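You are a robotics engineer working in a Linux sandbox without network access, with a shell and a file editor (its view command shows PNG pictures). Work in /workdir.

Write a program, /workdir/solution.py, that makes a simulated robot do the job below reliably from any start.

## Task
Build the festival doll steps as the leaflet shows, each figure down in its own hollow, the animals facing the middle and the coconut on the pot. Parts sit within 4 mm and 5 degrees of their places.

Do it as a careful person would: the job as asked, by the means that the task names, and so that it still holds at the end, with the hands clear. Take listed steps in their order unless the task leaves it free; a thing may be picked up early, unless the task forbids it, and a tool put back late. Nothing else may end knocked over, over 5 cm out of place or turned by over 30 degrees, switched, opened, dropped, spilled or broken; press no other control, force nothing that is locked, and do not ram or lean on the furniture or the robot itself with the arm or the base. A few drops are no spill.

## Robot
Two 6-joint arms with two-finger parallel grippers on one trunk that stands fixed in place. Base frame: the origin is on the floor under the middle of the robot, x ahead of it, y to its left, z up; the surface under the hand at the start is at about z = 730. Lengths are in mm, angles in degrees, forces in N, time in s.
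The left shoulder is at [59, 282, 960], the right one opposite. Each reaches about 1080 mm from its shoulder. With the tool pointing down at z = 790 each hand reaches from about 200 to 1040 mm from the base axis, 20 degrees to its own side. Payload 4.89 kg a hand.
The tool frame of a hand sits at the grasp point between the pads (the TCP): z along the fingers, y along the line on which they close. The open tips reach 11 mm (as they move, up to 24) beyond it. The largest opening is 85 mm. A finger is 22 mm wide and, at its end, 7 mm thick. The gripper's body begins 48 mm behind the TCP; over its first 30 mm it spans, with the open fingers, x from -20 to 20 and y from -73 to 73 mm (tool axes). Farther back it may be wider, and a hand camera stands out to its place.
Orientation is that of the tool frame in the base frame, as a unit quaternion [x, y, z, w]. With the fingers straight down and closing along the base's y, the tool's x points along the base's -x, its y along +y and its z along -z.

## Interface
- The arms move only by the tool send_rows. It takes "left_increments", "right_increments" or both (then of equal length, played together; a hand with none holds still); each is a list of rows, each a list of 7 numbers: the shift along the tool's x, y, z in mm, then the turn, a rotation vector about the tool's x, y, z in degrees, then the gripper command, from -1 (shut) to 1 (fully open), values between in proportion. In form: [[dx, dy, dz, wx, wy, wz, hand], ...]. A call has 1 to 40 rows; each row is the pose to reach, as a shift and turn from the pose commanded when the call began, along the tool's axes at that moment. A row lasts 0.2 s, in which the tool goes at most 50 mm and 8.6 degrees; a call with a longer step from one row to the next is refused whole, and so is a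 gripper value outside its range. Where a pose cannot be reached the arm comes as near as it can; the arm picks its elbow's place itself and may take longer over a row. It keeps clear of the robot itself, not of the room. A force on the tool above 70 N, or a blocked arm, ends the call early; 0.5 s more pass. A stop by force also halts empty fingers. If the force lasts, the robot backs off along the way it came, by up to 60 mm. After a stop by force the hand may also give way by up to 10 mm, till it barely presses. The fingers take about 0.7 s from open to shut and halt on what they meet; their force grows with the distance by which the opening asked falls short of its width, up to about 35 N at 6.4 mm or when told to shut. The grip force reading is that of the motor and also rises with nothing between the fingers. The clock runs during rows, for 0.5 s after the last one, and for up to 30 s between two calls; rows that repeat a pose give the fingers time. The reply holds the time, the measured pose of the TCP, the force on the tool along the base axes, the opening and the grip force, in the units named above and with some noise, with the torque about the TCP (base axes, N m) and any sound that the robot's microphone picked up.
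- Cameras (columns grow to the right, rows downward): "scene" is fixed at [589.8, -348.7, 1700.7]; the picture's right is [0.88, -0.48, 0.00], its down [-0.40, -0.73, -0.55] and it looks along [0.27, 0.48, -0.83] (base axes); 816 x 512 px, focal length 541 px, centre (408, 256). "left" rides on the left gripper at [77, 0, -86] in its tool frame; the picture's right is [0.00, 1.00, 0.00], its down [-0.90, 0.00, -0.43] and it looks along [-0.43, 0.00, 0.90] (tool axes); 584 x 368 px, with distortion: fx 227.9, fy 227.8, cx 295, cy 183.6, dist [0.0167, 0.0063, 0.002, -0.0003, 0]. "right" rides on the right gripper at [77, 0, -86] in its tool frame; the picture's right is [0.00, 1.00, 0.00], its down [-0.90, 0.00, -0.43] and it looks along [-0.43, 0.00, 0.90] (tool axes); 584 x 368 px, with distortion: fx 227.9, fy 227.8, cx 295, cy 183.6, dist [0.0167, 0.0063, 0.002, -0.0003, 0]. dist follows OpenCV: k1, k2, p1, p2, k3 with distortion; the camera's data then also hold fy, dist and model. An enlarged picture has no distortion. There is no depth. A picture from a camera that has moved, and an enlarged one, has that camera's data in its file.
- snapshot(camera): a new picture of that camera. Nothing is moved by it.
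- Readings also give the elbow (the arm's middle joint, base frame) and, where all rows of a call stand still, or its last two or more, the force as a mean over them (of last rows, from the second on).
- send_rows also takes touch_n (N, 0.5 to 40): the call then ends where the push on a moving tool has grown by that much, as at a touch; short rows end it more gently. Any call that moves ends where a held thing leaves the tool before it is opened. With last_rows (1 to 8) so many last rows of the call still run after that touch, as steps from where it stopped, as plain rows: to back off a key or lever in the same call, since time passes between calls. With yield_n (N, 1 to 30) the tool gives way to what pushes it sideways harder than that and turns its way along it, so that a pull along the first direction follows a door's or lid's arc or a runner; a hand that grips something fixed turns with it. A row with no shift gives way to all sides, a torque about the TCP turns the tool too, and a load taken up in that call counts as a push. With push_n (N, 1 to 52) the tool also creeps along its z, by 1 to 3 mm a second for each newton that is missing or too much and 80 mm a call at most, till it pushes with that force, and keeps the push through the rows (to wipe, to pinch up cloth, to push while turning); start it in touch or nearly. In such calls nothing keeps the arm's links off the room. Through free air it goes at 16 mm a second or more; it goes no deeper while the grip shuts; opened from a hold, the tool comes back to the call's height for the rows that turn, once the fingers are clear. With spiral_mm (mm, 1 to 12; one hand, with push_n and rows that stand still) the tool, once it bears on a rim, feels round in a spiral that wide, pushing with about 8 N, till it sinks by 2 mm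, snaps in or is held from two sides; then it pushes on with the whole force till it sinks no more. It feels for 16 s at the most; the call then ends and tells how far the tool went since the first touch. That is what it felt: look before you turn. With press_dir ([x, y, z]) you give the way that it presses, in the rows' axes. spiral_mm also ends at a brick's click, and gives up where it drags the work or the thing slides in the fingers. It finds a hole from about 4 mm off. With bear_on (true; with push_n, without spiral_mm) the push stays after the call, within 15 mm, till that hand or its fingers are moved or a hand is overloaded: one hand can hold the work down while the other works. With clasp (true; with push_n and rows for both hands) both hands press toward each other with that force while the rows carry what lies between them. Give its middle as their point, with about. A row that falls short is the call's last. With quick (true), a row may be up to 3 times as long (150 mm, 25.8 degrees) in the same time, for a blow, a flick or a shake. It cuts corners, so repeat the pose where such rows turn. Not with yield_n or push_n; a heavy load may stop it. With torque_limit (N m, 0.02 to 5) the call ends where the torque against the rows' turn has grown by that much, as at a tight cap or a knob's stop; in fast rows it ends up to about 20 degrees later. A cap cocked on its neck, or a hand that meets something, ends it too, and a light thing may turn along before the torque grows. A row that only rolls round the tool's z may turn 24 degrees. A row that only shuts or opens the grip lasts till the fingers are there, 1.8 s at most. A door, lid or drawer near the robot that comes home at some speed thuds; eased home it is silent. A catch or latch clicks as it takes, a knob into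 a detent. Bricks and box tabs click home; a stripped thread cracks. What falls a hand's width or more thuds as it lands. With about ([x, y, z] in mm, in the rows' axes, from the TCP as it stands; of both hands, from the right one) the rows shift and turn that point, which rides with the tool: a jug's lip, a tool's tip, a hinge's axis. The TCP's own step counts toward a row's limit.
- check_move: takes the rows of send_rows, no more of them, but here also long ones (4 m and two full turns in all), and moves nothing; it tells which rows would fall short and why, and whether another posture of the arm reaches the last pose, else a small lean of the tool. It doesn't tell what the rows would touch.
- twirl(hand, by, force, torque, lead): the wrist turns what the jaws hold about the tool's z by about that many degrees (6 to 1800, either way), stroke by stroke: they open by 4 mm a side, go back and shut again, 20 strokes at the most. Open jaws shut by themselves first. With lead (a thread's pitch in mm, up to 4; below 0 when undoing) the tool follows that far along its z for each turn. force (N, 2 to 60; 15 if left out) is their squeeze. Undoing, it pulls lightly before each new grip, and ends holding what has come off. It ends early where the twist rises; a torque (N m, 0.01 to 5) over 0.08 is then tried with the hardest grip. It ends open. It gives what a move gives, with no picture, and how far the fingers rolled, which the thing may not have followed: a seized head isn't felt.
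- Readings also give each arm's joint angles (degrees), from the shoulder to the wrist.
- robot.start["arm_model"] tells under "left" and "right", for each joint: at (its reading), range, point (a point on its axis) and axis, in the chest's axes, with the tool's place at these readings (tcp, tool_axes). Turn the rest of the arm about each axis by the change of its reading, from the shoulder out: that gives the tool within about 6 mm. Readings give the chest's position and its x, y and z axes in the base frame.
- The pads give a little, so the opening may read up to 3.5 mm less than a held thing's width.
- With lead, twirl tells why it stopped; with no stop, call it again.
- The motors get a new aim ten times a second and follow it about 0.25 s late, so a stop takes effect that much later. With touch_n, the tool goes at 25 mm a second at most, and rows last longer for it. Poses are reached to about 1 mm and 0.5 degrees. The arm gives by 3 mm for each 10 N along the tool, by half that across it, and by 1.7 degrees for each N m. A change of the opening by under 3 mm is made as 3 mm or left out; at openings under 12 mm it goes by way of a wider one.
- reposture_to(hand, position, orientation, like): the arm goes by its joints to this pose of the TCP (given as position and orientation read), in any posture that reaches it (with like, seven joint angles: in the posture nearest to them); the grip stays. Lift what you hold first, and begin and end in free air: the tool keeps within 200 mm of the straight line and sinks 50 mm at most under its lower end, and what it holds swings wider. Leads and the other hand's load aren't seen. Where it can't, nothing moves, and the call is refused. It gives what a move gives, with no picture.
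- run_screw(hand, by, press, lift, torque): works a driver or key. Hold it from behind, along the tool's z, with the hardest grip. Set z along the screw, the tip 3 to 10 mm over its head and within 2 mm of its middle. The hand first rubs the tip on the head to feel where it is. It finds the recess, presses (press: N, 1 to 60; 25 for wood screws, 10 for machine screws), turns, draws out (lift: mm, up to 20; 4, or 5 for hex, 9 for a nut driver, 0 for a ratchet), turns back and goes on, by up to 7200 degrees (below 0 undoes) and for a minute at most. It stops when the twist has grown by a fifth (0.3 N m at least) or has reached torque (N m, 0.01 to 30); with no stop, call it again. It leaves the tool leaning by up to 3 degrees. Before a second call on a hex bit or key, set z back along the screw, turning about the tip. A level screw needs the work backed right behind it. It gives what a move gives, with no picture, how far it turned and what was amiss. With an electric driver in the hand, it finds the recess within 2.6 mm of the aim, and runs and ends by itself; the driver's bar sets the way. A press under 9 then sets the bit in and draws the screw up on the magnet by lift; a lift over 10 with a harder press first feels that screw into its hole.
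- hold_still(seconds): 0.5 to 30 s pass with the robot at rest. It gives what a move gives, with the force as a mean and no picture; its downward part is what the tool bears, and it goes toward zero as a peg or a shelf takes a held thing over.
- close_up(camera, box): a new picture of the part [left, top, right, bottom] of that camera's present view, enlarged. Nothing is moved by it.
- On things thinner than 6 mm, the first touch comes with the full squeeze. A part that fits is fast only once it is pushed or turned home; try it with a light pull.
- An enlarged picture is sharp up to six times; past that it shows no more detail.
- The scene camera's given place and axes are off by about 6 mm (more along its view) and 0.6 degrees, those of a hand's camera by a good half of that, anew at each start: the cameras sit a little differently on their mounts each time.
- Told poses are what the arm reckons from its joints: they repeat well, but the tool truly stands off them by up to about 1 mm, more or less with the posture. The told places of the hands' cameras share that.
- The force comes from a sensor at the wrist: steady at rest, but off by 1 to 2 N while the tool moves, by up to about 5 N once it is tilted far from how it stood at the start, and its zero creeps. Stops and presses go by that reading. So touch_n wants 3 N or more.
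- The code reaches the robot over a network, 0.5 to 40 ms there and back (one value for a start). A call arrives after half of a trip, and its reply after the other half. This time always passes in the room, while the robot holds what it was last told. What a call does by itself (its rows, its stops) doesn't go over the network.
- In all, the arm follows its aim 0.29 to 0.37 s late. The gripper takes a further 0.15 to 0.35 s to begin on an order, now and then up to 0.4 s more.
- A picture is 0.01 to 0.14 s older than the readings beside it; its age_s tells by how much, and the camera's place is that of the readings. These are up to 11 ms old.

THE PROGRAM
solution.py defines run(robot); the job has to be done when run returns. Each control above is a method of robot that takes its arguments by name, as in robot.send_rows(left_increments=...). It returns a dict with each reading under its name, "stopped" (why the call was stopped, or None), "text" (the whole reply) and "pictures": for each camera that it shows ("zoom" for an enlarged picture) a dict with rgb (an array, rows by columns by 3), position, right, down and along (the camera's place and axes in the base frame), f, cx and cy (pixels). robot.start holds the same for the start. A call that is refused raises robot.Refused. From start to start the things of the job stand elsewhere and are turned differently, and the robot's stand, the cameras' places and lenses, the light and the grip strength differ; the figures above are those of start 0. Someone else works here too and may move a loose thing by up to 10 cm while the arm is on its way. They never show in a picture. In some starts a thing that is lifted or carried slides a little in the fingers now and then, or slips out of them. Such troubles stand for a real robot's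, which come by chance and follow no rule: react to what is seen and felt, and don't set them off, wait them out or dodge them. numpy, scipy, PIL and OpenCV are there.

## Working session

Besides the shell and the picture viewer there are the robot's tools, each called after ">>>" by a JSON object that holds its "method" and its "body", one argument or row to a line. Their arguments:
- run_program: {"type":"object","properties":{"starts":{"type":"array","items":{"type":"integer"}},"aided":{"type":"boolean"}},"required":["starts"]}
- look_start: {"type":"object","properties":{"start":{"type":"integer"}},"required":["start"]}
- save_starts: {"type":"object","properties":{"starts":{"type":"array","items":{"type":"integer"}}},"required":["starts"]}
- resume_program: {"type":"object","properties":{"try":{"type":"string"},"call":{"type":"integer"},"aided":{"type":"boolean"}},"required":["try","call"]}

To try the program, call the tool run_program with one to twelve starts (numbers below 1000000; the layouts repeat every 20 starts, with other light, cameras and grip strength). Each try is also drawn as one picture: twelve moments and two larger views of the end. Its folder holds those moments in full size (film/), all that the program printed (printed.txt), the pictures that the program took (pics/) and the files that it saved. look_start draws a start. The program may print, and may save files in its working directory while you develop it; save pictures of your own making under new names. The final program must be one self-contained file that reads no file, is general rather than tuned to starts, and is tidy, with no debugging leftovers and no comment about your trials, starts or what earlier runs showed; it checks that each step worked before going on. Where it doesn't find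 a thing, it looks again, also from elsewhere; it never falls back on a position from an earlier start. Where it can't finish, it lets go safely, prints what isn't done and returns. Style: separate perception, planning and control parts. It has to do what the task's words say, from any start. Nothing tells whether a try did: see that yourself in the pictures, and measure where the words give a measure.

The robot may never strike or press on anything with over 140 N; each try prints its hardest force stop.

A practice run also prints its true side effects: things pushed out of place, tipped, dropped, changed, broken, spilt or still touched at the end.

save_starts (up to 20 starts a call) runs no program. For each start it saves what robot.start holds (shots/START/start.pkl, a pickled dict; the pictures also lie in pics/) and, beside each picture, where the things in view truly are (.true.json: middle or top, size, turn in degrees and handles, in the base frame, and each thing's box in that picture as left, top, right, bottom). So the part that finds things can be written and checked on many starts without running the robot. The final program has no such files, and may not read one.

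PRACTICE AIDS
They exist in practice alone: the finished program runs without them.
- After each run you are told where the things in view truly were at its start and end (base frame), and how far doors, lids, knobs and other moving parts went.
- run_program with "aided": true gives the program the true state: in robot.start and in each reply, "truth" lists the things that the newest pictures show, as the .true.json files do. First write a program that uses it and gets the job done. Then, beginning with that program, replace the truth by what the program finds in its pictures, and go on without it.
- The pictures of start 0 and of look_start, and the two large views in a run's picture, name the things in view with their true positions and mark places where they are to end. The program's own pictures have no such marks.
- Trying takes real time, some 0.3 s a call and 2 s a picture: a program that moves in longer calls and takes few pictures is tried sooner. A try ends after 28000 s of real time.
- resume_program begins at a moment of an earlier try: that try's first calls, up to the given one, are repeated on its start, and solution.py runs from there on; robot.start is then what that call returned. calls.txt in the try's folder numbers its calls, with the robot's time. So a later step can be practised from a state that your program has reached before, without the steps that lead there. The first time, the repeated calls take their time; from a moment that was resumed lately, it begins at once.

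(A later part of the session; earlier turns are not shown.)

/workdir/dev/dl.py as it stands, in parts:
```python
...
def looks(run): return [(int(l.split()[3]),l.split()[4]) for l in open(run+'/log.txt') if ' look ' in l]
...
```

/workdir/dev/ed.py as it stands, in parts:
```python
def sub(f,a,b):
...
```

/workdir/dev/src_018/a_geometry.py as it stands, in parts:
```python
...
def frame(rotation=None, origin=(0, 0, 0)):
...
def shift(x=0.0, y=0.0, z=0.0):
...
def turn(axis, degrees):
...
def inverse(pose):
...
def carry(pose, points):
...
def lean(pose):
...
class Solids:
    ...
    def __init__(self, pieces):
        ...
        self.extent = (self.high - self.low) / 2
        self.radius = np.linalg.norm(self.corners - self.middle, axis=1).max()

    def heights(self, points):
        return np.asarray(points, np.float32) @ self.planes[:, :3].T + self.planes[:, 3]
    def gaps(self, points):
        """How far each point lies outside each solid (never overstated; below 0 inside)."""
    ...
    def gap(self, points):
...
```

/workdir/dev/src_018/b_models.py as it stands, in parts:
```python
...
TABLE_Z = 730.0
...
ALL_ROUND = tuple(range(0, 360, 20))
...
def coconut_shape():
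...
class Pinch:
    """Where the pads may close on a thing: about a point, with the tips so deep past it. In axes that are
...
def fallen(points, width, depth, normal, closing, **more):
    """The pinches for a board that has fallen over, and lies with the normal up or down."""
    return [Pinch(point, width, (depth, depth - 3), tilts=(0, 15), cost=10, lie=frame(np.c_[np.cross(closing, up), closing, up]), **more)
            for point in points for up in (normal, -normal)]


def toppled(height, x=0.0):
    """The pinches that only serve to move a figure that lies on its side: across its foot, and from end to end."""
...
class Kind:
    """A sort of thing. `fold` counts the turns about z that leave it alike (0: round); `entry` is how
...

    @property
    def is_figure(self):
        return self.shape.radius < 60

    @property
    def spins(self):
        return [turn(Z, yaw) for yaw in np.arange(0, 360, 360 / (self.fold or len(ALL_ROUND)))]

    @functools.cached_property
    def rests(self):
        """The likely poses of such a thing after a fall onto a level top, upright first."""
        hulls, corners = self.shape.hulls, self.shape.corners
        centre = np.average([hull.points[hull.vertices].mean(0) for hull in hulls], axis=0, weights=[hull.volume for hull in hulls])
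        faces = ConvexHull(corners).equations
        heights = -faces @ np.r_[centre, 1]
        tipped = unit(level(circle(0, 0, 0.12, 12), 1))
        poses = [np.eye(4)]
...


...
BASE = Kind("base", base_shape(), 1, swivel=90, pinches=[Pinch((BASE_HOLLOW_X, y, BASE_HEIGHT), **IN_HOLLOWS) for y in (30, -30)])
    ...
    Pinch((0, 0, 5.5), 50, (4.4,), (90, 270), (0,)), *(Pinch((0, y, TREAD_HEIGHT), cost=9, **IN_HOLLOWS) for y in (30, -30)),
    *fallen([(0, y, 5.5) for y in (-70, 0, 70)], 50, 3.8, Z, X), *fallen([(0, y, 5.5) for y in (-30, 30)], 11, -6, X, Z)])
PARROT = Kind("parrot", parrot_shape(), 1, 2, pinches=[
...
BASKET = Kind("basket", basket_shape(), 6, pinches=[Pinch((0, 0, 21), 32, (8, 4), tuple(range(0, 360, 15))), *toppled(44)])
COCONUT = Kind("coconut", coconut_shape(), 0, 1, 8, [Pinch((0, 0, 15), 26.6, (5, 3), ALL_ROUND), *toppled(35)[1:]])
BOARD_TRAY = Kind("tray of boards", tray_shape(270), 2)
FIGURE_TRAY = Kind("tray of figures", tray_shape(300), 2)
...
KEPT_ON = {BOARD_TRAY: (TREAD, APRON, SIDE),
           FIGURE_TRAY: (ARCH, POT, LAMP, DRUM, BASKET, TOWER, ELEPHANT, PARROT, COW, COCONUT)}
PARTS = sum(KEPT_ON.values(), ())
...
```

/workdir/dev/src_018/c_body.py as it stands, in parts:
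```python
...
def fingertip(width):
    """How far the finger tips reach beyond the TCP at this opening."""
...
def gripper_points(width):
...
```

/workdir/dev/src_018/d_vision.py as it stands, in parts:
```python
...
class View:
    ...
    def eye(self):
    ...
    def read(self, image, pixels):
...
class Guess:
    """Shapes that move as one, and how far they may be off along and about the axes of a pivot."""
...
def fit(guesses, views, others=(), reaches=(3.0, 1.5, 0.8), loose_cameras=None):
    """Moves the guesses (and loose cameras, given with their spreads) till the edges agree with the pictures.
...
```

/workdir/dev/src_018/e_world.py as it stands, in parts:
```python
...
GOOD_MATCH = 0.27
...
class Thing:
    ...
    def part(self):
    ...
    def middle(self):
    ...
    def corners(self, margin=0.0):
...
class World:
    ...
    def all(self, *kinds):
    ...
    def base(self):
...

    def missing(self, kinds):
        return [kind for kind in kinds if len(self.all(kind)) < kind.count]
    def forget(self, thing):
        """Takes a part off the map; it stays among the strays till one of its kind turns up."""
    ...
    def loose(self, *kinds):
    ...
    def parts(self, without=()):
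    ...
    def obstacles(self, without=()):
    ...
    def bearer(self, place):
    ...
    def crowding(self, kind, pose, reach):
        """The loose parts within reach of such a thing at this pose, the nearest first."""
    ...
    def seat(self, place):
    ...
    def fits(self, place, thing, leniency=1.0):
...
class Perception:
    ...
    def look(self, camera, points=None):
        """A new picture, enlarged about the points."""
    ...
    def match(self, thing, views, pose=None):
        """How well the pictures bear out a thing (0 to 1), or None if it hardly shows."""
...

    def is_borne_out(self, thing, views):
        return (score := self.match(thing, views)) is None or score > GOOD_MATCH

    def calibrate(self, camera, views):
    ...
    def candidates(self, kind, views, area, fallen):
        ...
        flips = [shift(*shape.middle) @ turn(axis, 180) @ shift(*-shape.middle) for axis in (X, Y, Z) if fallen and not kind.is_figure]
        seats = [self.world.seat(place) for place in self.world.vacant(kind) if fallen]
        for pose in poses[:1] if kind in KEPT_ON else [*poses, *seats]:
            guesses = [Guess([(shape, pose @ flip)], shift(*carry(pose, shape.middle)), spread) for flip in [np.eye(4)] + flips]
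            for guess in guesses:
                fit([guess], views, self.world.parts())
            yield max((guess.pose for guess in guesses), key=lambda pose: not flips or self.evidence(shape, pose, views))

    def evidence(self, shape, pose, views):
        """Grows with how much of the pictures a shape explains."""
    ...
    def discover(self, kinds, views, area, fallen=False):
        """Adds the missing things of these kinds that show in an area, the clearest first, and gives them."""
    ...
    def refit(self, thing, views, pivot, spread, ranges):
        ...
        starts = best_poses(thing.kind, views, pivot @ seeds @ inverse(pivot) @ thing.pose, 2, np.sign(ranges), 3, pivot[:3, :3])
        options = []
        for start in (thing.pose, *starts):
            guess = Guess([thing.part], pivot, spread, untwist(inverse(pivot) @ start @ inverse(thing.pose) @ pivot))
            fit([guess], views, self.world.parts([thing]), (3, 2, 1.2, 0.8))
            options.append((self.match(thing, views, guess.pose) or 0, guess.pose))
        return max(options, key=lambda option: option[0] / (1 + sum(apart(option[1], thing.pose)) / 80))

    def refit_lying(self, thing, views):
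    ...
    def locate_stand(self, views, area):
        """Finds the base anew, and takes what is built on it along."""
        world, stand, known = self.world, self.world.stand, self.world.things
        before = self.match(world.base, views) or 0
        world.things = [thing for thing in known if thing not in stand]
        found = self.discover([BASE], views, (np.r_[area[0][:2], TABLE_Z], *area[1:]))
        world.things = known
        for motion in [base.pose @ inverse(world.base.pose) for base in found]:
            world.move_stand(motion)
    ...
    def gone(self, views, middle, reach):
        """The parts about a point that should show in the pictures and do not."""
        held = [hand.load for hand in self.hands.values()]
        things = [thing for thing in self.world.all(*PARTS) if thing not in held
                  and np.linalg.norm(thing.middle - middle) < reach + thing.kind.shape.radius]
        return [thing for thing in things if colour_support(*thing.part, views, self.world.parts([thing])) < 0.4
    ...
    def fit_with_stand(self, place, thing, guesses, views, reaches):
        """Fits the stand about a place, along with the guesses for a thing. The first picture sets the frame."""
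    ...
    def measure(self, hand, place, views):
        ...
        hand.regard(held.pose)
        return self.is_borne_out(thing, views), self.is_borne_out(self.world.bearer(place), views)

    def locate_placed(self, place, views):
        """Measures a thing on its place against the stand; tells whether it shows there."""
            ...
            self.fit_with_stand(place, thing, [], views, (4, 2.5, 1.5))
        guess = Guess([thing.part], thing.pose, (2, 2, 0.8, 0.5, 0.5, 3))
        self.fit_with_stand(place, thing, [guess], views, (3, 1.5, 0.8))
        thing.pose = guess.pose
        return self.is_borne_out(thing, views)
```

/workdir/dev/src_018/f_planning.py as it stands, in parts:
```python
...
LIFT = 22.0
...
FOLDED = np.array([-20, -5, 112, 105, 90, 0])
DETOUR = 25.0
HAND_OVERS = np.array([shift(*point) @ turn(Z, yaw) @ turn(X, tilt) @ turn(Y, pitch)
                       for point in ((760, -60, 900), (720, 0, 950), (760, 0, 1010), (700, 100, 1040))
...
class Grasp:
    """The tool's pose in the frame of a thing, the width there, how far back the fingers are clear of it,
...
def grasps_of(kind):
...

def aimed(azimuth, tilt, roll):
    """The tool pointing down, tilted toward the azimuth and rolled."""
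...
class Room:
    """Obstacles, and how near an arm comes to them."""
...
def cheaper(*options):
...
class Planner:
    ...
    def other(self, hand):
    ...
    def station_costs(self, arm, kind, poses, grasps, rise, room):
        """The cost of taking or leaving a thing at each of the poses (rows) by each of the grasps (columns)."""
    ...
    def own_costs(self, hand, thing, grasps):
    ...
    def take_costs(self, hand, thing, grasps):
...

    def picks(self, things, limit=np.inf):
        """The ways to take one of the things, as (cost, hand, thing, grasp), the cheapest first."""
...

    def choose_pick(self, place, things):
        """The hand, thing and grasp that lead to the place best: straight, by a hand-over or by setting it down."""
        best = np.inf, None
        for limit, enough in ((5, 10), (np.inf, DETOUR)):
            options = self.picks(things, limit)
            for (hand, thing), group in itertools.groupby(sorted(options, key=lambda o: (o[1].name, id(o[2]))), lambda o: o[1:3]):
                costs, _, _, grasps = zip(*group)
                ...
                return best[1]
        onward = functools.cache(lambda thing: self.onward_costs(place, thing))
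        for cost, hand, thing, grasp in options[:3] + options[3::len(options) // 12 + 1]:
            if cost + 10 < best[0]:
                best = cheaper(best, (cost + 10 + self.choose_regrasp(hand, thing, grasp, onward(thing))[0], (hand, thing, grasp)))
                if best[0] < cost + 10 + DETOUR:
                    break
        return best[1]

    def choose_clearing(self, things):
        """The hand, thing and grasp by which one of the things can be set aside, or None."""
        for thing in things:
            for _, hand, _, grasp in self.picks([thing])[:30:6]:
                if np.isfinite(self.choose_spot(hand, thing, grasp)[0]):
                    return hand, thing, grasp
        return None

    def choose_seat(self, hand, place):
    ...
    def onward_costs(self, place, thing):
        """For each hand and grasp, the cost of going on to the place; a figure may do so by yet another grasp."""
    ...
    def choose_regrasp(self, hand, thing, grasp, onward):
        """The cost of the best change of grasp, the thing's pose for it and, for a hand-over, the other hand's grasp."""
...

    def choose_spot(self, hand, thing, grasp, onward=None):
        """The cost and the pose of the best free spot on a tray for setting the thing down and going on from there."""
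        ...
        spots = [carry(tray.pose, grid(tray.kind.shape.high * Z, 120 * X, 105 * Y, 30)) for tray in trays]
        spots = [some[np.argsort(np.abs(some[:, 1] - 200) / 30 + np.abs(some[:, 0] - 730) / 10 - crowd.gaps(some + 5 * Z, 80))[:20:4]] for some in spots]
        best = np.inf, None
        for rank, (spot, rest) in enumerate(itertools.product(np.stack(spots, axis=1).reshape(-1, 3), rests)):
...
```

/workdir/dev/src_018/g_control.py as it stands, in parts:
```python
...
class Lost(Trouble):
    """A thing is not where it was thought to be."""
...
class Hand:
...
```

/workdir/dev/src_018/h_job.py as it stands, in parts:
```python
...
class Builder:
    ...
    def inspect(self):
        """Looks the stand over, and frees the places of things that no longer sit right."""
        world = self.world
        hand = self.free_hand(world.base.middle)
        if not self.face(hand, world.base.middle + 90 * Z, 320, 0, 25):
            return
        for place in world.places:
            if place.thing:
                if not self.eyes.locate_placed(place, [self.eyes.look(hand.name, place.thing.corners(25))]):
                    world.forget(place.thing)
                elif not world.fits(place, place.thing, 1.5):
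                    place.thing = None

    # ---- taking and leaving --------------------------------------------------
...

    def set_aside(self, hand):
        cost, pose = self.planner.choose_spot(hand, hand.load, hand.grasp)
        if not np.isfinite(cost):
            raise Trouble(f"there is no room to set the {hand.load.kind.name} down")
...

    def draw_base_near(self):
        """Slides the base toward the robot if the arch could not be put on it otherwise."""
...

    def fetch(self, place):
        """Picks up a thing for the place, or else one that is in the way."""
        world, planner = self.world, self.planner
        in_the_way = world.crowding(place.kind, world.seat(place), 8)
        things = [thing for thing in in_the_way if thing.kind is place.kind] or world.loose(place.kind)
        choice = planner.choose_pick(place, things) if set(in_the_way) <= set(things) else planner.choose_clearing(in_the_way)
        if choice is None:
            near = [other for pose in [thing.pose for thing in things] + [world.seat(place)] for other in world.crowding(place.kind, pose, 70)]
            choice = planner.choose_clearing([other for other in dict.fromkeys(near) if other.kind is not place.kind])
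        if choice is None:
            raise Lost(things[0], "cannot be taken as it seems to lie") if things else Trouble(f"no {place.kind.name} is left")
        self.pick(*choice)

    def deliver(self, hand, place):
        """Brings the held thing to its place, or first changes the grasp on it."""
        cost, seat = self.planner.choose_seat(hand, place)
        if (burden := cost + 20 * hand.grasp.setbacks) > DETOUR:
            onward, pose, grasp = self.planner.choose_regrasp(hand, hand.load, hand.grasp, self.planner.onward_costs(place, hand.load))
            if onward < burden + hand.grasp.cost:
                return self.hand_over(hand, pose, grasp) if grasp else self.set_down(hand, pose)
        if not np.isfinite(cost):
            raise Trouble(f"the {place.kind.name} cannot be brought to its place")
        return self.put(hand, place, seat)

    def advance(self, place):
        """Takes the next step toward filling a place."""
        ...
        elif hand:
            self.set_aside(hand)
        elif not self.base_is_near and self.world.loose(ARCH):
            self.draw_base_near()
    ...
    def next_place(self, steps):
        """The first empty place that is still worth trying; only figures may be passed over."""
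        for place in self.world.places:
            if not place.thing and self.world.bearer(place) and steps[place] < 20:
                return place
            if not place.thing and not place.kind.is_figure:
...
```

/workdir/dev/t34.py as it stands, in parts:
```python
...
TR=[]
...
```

```bash
cd /workdir; cat > /tmp/e.py <<'EOF'
exec(open('dev/ed.py').read())
sub('a','''        self.radius = np.linalg.norm(self.corners - self.middle, axis=1).max()
''','''        self.radius = np.linalg.norm(self.corners - self.middle, axis=1).max()
        self.balance = np.average([h.points[h.vertices].mean(0) for h in self.hulls], axis=0, weights=[h.volume for h in self.hulls])
''')
sub('b','''        hulls, corners = self.shape.hulls, self.shape.corners
        centre = np.average([hull.points[hull.vertices].mean(0) for hull in hulls], axis=0, weights=[hull.volume for hull in hulls])
''','''        centre, corners = self.shape.balance, self.shape.corners
''')
sub('b','tilts=(0, 15), cost=10, lie=frame(np.c_[np.cross(closing, up), closing, up]), **more)',
 'tilts=(0, 15, 30), cost=10 + (point[1] / 60) ** 2,\n                  lie=frame(np.c_[np.cross(closing, up), closing, up]), **more)')
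sub('b','''    *fallen([(0, y, 5.5) for y in (-70, 0, 70)], 50, 3.8, Z, X), *fallen([(0, y, 5.5) for y in (-30, 30)], 11, -6, X, Z)])''',
'''    *fallen([(0, y, 5.5) for y in range(-105, 106, 35)], 50, 3.8, Z, X), *fallen([(0, y, 5.5) for y in (-84, -30, 30, 84)], 11, -6, X, Z)])''')
sub('b','''COCONUT = Kind("coconut", coconut_shape(), 0, 1, 8, [Pinch((0, 0, 15), 26.6, (5, 3), ALL_ROUND), *toppled(35)[1:]])''',
'''COCONUT = Kind("coconut", coconut_shape(), 0, 1, 8, [
    Pinch((0, 0, 15), 26.6, (5, 3), ALL_ROUND, (0, 10, 20, 30)), Pinch((0, 0, 22), 26.6, (6, 3), ALL_ROUND, range(40, 131, 10)), *toppled(35)[1:]])''')
# world
sub('e','''    def missing(self, kinds):''','''    @property
    def open_places(self):
        """The filled places that nothing has been built over."""
        filled = [place for place in self.places if place.thing]
        return [place for place in filled if place.kind.is_figure or place.kind is filled[-1].kind]

    @contextlib.contextmanager
    def without(self, things):
        """Leaves some things off the map for a while."""
        known, self.things = self.things, [thing for thing in self.things if thing not in things]
        try:
            yield
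        finally:
            self.things = known

    def missing(self, kinds):''')
sub('e','''        world, stand, known = self.world, self.world.stand, self.world.things
        before = self.match(world.base, views) or 0
        world.things = [thing for thing in known if thing not in stand]
        found = self.discover([BASE], views, (np.r_[area[0][:2], TABLE_Z], *area[1:]))
        world.things = known
''','''        world = self.world
        before = self.match(world.base, views) or 0
        with world.without(world.stand):
            found = self.discover([BASE], views, (np.r_[area[0][:2], TABLE_Z], *area[1:]))
''')
sub('e','''        held = [hand.load for hand in self.hands.values()]
        things = [thing for thing in self.world.all(*PARTS) if thing not in held
''','''        fast = [hand.load for hand in self.hands.values()] + [thing for thing in self.world.stand if not thing.kind.is_figure]
        things = [thing for thing in self.world.all(*PARTS) if thing not in fast
''')
sub('e','''        for pose in poses[:1] if kind in KEPT_ON else [*poses, *seats]:
            guesses = [Guess([(shape, pose @ flip)], shift(*carry(pose, shape.middle)), spread) for flip in [np.eye(4)] + flips]
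            for guess in guesses:
                fit([guess], views, self.world.parts())
            yield max((guess.pose for guess in guesses), key=lambda pose: not flips or self.evidence(shape, pose, views))
''','''        for rivals in [[pose] + [pose @ flip for flip in flips] for pose in poses[:1 if kind in KEPT_ON else None]] + seats:
            guesses = [Guess([(shape, pose)], shift(*carry(pose, shape.middle)), spread) for pose in rivals]
            for guess in guesses:
                fit([guess], views, self.world.parts())
            yield max((guess.pose for guess in guesses), key=lambda pose: len(rivals) == 1 or self.evidence(shape, pose, views))
''')
sub('e','seats = [self.world.seat(place) for place','seats = [[self.world.seat(place)] for place')
sub('e','''    def is_borne_out(self, thing, views):
        return (score := self.match(thing, views)) is None or score > GOOD_MATCH
''','''    def is_borne_out(self, thing, views, bar=GOOD_MATCH):
        return (score := self.match(thing, views)) is None or score > bar
''')
sub('e','''        return self.is_borne_out(thing, views), self.is_borne_out(self.world.bearer(place), views)
''','''        borne = self.is_borne_out(self.world.bearer(place), views) or bool(place.bearer) and self.locate_placed(place.bearer, views)
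        return self.is_borne_out(thing, views), borne
''')
sub('e','''        guess = Guess([thing.part], thing.pose, (2, 2, 0.8, 0.5, 0.5, 3))
        self.fit_with_stand(place, thing, [guess], views, (3, 1.5, 0.8))
        thing.pose = guess.pose
        return self.is_borne_out(thing, views)''','''        guess = Guess([thing.part], thing.pose, (2, 2, 0.8, 0.5, 0.5, 8 if thing.kind.is_figure else 2))
        self.fit_with_stand(place, thing, [guess], views, (3, 2, 1.5, 0.8, 0.8))
        if self.match(thing, views, guess.pose):
            thing.pose = guess.pose
        return self.is_borne_out(thing, views, 1.3 * GOOD_MATCH if thing.kind.is_figure else GOOD_MATCH)''')
# planning
sub('f','''def aimed(azimuth, tilt, roll):''','''def rough_grasps(thing):
    """Grasps from above on a thing that lies awkwardly: wherever two spots of it face each other between the pads."""
    shape, rng, found = thing.kind.shape, np.random.default_rng(0), []
    points = np.vstack([shape.face_points, shape.edge_points])
    for point in carry(thing.pose, rng.choice(shape.face_points, 4000)):
        tips = inverse(thing.pose) @ shift(*point + rng.normal(0, 3, 3)) @ turn(Z, rng.uniform(0, 360)) @ turn(X, rng.normal(0, 12)) \\
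            @ aimed(0, rng.normal(0, 25), 0)
        local = carry(inverse(tips), points)
        local = local[(np.abs(local[:, 0]) < 11) & (local[:, 2] < 0)]
        if len(local) and 12 < (width := np.ptp(local[:, 1])) < 72 and local[:, 2].min() > -45:
            low, high = local[:, 1].min(), local[:, 1].max()
            spots = np.array([local[np.abs(local[:, 1] - side) < 0.8].mean(0) for side in (low, high)])
            skew = np.linalg.norm(np.ptp(spots, axis=0)[::2]) / width
            lever = np.linalg.norm((carry(inverse(tips), shape.balance) - spots.mean(0))[:2]) / shape.radius
            if skew < 0.3 and (np.abs(spots[:, 0]) < 8.5).all() and (np.abs(spots[:, 2] + 17) < 14.5).all():
                found.append(Grasp(tips @ shift(0, (low + high) / 2, -fingertip(width)), width, 50, DETOUR + 20 * skew + 10 * lever, 16))
    return [grasp for grasp in found if shape.gap(carry(inverse(np.eye(4)) @ grasp.pose, gripper_points(round(grasp.width + 3)))).min() > 0]


def presses(thing):
    """Ways to set the shut fingers on top of a thing, near its balance."""
    shape = thing.kind.shape
    tops = carry(thing.pose, shape.face_points[shape.face_normals @ thing.pose[2, :3] > 0.6])
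    top = tops[np.argmin(np.linalg.norm(tops - carry(thing.pose, shape.balance), axis=1) - tops[:, 2])]
    return [Grasp(inverse(thing.pose) @ shift(*top + 11 * np.sin(np.radians(tilt)) * Z) @ aimed(azimuth, tilt, roll) @ shift(0, 0, -fingertip(0)),
                  0, 30, tilt / 20, 0) for azimuth in range(0, 360, 30) for tilt in (0, 15, 30, 45) for roll in (0, 180)]


def aimed(azimuth, tilt, roll):'''.replace('inverse(np.eye(4)) @ ',''))
sub('f','''        options = []
        for hand, thing in itertools.product(self.hands.values(), things):
            grasps = [grasp for grasp in grasps_of(thing.kind) if grasp.cost < limit]
            options += [(cost, hand, thing, grasp) for grasp, cost in zip(grasps, self.take_costs(hand, thing, grasps)) if np.isfinite(cost)]
        return sorted(options, key=lambda option: option[0])
''','''        options = []
        for thing in things:
            grasps = [grasp for grasp in grasps_of(thing.kind) if grasp.cost < limit] + (rough_grasps(thing) if limit == np.inf else [])
            options += [(cost, hand, thing, grasp) for hand in self.hands.values()
                        for grasp, cost in zip(grasps, self.take_costs(hand, thing, grasps)) if np.isfinite(cost)]
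        return sorted(options, key=lambda option: option[0])
''')
sub('f','def picks(self, things, limit=np.inf):','def picks(self, things, limit):')
sub('f','''        for limit, enough in ((5, 10), (np.inf, DETOUR)):
            options = self.picks(things, limit)
''','''        for limit, enough in ((5, 10), (ROUGH, DETOUR)):
            options = self.picks(things, limit)
''')
sub('f','''        onward = functools.cache(lambda thing: self.onward_costs(place, thing))
        for cost, hand, thing, grasp in options[:3] + options[3::len(options) // 12 + 1]:
''','''        onward = functools.cache(lambda thing: self.onward_costs(place, thing))
        for cost, hand, thing, grasp in self.shortlist(things):
''')
sub('f','''            if cost + 10 < best[0]:
                best = cheaper(best, (cost + 10 + self.choose_regrasp(hand, thing, grasp, onward(thing))[0], (hand, thing, grasp)))
                if best[0] < cost + 10 + DETOUR:
                    break
''','''            if cost + 10 < best[0]:
                best = cheaper(best, (cost + 10 + self.choose_regrasp(hand, thing, grasp, onward(thing))[0], (hand, thing, grasp)))
                if best[0] < cost + 10 + DETOUR:
                    break
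''')
sub('f','''    def choose_pick(self, place, things):''','''    def shortlist(self, things):
        """The best few ways to take one of the things and a sample of the rest, first without rough grasps and then with them."""
        for limit in (ROUGH, np.inf):
            options = [option for option in self.picks(things, limit) if limit == ROUGH or option[3].cost >= ROUGH]
            yield from options[:3] + options[3::len(options) // 12 + 1]

    def choose_pick(self, place, things):''')
sub('f','DETOUR + 20 * skew + 10 * lever','ROUGH + 20 * skew + 10 * lever')
sub('f','DETOUR = 25.0\n','DETOUR, ROUGH = 25.0, 40.0\n')
sub('f','''    def choose_clearing(self, things):
        """The hand, thing and grasp by which one of the things can be set aside, or None."""
        for thing in things:
            for _, hand, _, grasp in self.picks([thing])[:30:6]:
                if np.isfinite(self.choose_spot(hand, thing, grasp)[0]):
                    return hand, thing, grasp
        return None
''','''    def choose_clearing(self, things, wanted):
        """The hand, thing and grasp by which one of the things can be set aside, away from the wanted ones, or None."""
        for thing in things:
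            for _, hand, _, grasp in self.shortlist([thing]):
                if np.isfinite(self.choose_spot(hand, thing, grasp, shunned=wanted)[0]):
                    return hand, thing, grasp
        return None

    def choose_drag(self, thing):
        """The hand, the press and the shift by which a thing is slid to where it can be taken, or None."""
        room, kind, options = Room(self.world.obstacles([thing])), thing.kind, presses(thing)
        points, best = carry(thing.pose, kind.shape.face_points[::3]), (np.inf, None)
        for distance, azimuth in itertools.product((20, 35, 55, 80), range(0, 360, 45)):
            pull = distance * turn(Z, azimuth)[:3, 0]
            moved = Thing(kind, shift(*pull) @ thing.pose)
            swept = np.vstack([points + share * pull + 3 * Z for share in np.linspace(0.2, 1, 5)])
            if distance / 3 > best[0] or moved.middle[0] < min(thing.middle[0], 700) or room.gaps(swept, 1).min() < -1.5:
                continue
            with self.world.without([thing]):
                taking = min((option[0] for option in self.picks([moved], ROUGH)), default=np.inf)
            for hand in self.hands.values():
                costs = self.station_costs(hand.arm, kind, [thing.pose, moved.pose], options, LIFT * Z, room).sum(0)
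                costs += self.own_costs(hand, thing, options) + taking + distance / 3
                best = cheaper(best, (costs.min(), (hand, options[costs.argmin()], pull)))
        return best[1]
''')
sub('f','def choose_spot(self, hand, thing, grasp, onward=None):','def choose_spot(self, hand, thing, grasp, onward=None, shunned=()):')
sub('f','''        spots = [some[np.argsort(np.abs(some[:, 1] - 200) / 30 + np.abs(some[:, 0] - 730) / 10 - crowd.gaps(some + 5 * Z, 80))[:20:4]] for some in spots]
''','''        ranks = [np.abs(some[:, 1] - 200) / 30 + np.abs(some[:, 0] - 730) / 10 - crowd.gaps(some + 5 * Z, 80)
                 - 5 * Room([other.part for other in shunned]).gaps(some, 110) for some in spots]
        spots = [some[np.argsort(rank)[:20:4]] for some, rank in zip(spots, ranks)]
''')
# job
sub('h','''        for place in world.places:
            if place.thing:
                if not self.eyes.locate_placed(place, [self.eyes.look(hand.name, place.thing.corners(25))]):
                    world.forget(place.thing)
                elif not world.fits(place, place.thing, 1.5):
                    place.thing = None
''','''        for place in doubtful:
            world.forget(place.thing)
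''')
sub('h','''        """Looks the stand over, and frees the places of things that no longer sit right."""
        world = self.world
        hand = self.free_hand(world.base.middle)
        if not self.face(hand, world.base.middle + 90 * Z, 320, 0, 25):
            return
''','''        """Looks the stand over, and frees the places of things that sit right in neither of two looks."""
        world, doubtful = self.world, self.world.open_places
        hand = self.free_hand(world.base.middle)
        for station in ((0, 25), (30, 15)):
            if doubtful and self.face(hand, world.base.middle + 90 * Z, 320, *station):
                doubtful = [place for place in doubtful if not (
                    self.eyes.locate_placed(place, [self.eyes.look(hand.name, place.thing.corners(25))]) and world.fits(place, place.thing, 1.2))]
''')
sub('h','''    def set_aside(self, hand):
        cost, pose = self.planner.choose_spot(hand, hand.load, hand.grasp)
''','''    def set_aside(self, hand, wanted=()):
        cost, pose = self.planner.choose_spot(hand, hand.load, hand.grasp, shunned=wanted)
''')
sub('h','''    def draw_base_near(self):''','''    def drag(self, thing, hand, press, pull):
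        """Slides a thing under the finger tips, and looks where it has come to lie."""
        hand.opening = 0
        self.go(hand, shift(0, 0, LIFT) @ thing.pose @ press.pose)
        hand.slide((shift(0, 0, -12) @ thing.pose @ press.pose, 3), touch_n=4)
        hand.slide((shift(0, 0, -1.5) @ hand.aim, 2), (shift(*pull - 1.5 * Z) @ hand.aim, 5), touch_n=25)
        hand.slide((shift(0, 0, LIFT) @ hand.aim, 8))
        thing.pose = shift(*pull) @ thing.pose
        self.examine(thing)

    def draw_base_near(self):''')
s=open('src/h_job.py').read(); a=s.index('    def fetch(self'); b=s.index('    def deliver(self')
s=s[:a]+'''    def fetch(self, place):
        """Picks up a thing for the place, or one that is in the way; what cannot be taken is slid free first."""
        world, planner = self.world, self.planner
        on_seat = world.crowding(place.kind, world.seat(place), 8)
        wanted = [thing for thing in on_seat if thing.kind is place.kind] or world.loose(place.kind)
        blocking = [thing for thing in on_seat if thing not in wanted]
        things = blocking or wanted

        def choose():
            return planner.choose_clearing(blocking, wanted) if blocking else planner.choose_pick(place, wanted)

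        if not (choice := choose()):
            near = [other for part in things + [Thing(place.kind, world.seat(place))] for other in world.crowding(part.kind, part.pose, 70)]
            near = [other for other in dict.fromkeys(near) if other not in blocking + wanted]
            with world.without(near):
                would_help = near and choose()
            choice = would_help and planner.choose_clearing(near, wanted)
        if choice:
            self.pick(*choice)
        elif drag := planner.choose_drag(things[0]):
            self.drag(things[0], *drag)
        else:
            raise Lost(things[0], "cannot be taken as it seems to lie")

'''+s[b:]
open('src/h_job.py','w').write(s)
sub('h','            self.set_aside(hand)\n        elif not','            self.set_aside(hand, self.world.loose(place.kind))\n        elif not')
sub('h','''        for place in self.world.places:
            if not place.thing and self.world.bearer(place) and steps[place] < 20:
''','''        at_hand = [thing.kind for thing in self.world.loose(*PARTS) + self.world.strays]
        for place in self.world.places:
            if not place.thing and self.world.bearer(place) and place.kind in at_hand and steps[place] < 30:
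''')
EOF
python3 /tmp/e.py && cat > /tmp/t.py <<'EOF'
exec(open("dev/t54.py").read().rsplit("if __name__",1)[0])
Builder.examine=lambda s,t:TR.append('EX')
wrapb('drag',lambda s,t,h,p,pull:(setattr(h,'want',0),TR.append(f'DRAG{h.name[0]}{desc(t.pose@p.pose)}{pull.round()}')))
for c in [('018_start57',189,'cow',(766,190)),('018_start58',138,'tower',(884,60)),('018_start51',75,'arch',(1026,-50)),('018_start55',76,'tread',(804,229))]:
  for k in range(c[1],c[1]+9):
    st=rv('runs/'+c[0],k).state
    if sum(x[0]==c[2] for x in st['things'])==KN[c[2]].count: break
  b,t=case(c[0],k,*c[2:]); W=b.world; t0=time.time(); r=rough_grasps(t); print(c,k,lean(t.pose).round(),len(r),len(b.planner.picks([t],np.inf)),'%.1fs'%(time.time()-t0))
  pl=next(p for p in W.places if not p.thing); TR.clear(); n=0
  for x in W.loose(t.kind):
      if x is not t: W.things.remove(x)
  for i in range(12):
    if pl.thing or n>0: break
    try: b.advance(pl)
    except Trouble as e: TR.append('!'+str(e)); n+=1
  print('  ',pl.name,' '.join(TR),'%.0fs'%(time.time()-t0),flush=True)
EOF
cp /tmp/t.py dev/t57.py; timeout 560 python3 dev/t57.py
```

```text
('018_start57', 189, 'cow', (766, 190)) 189 108.0 519 10 9.4s
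   right cow l:cowt6/g46 HO r:cowt95/g10 PUTt61 UNREACH 30s
('018_start58', 138, 'tower', (884, 60)) 138 103.0 315 0 7.4s
   tower !the tower cannot be taken as it seems to lie 12s
('018_start51', 75, 'arch', (1026, -50)) 75 102.0 0 6 4.9s
   arch l:arct18/g14 HO r:arct69/g5 PUTt60 10s
('018_start55', 76, 'tread', (804, 229)) 76 178.0 133 1 5.1s
   top tread l:tret28/g49 HO r:tret60/g10 HO l:tret45/g9 PUTt0 15s
```

```bash
cd /workdir; ls; wc -l src/*; cat dev/mk.sh; ls dev | head -100
```

```text
dev
pics
runs
shots
solution.py
src
start0
view
   250 src/a_geometry.py
   322 src/b_models.py
   113 src/c_body.py
   348 src/d_vision.py
   361 src/e_world.py
   426 src/f_planning.py
   113 src/g_control.py
   381 src/h_job.py
  2314 total
#!/bin/sh
cd /workdir; cat src/*.py > solution.py; [ "$1" = final ] || cat dev/hook.py >> solution.py; [ "$1" = stress ] && cat dev/stress.py >> solution.py; python3 -c "exec(open('solution.py').read())"
ba.py
cal.pkl
cols.pkl
dl.py
dm.py
e1.py
e2.py
e3.py
ed.py
ev.py
exp1.py
hook.py
m0.py
mk.sh
mont.py
mr2.npy
par.sh
rect.py
scenes.pkl
src_014
src_015
src_016
src_017
src_018
st.py
stress.py
t1.py
t10.py
t11.py
t12.py
t13.py
t14.py
t15.py
t16.py
t17.py
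t18.py
t19.py
t2.py
t20.py
t21.py
t22.py
t23.py
t24.py
t25.py
t26.py
t27.py
t28.py
t29.py
t3.py
t30.py
t31.py
t32.py
t33.py
t34.py
t35.py
t36.py
t37.py
t4.py
t40.py
t41.py
t42.py
t43.py
t44.py
t45.py
t46.py
t47.py
t48.py
t49.py
t5.py
t50.py
t51.py
t52.py
t53.py
t54.py
t55.py
t56.py
t57.py
t6.py
t7.py
t8.py
t9.py
xlib.py
```

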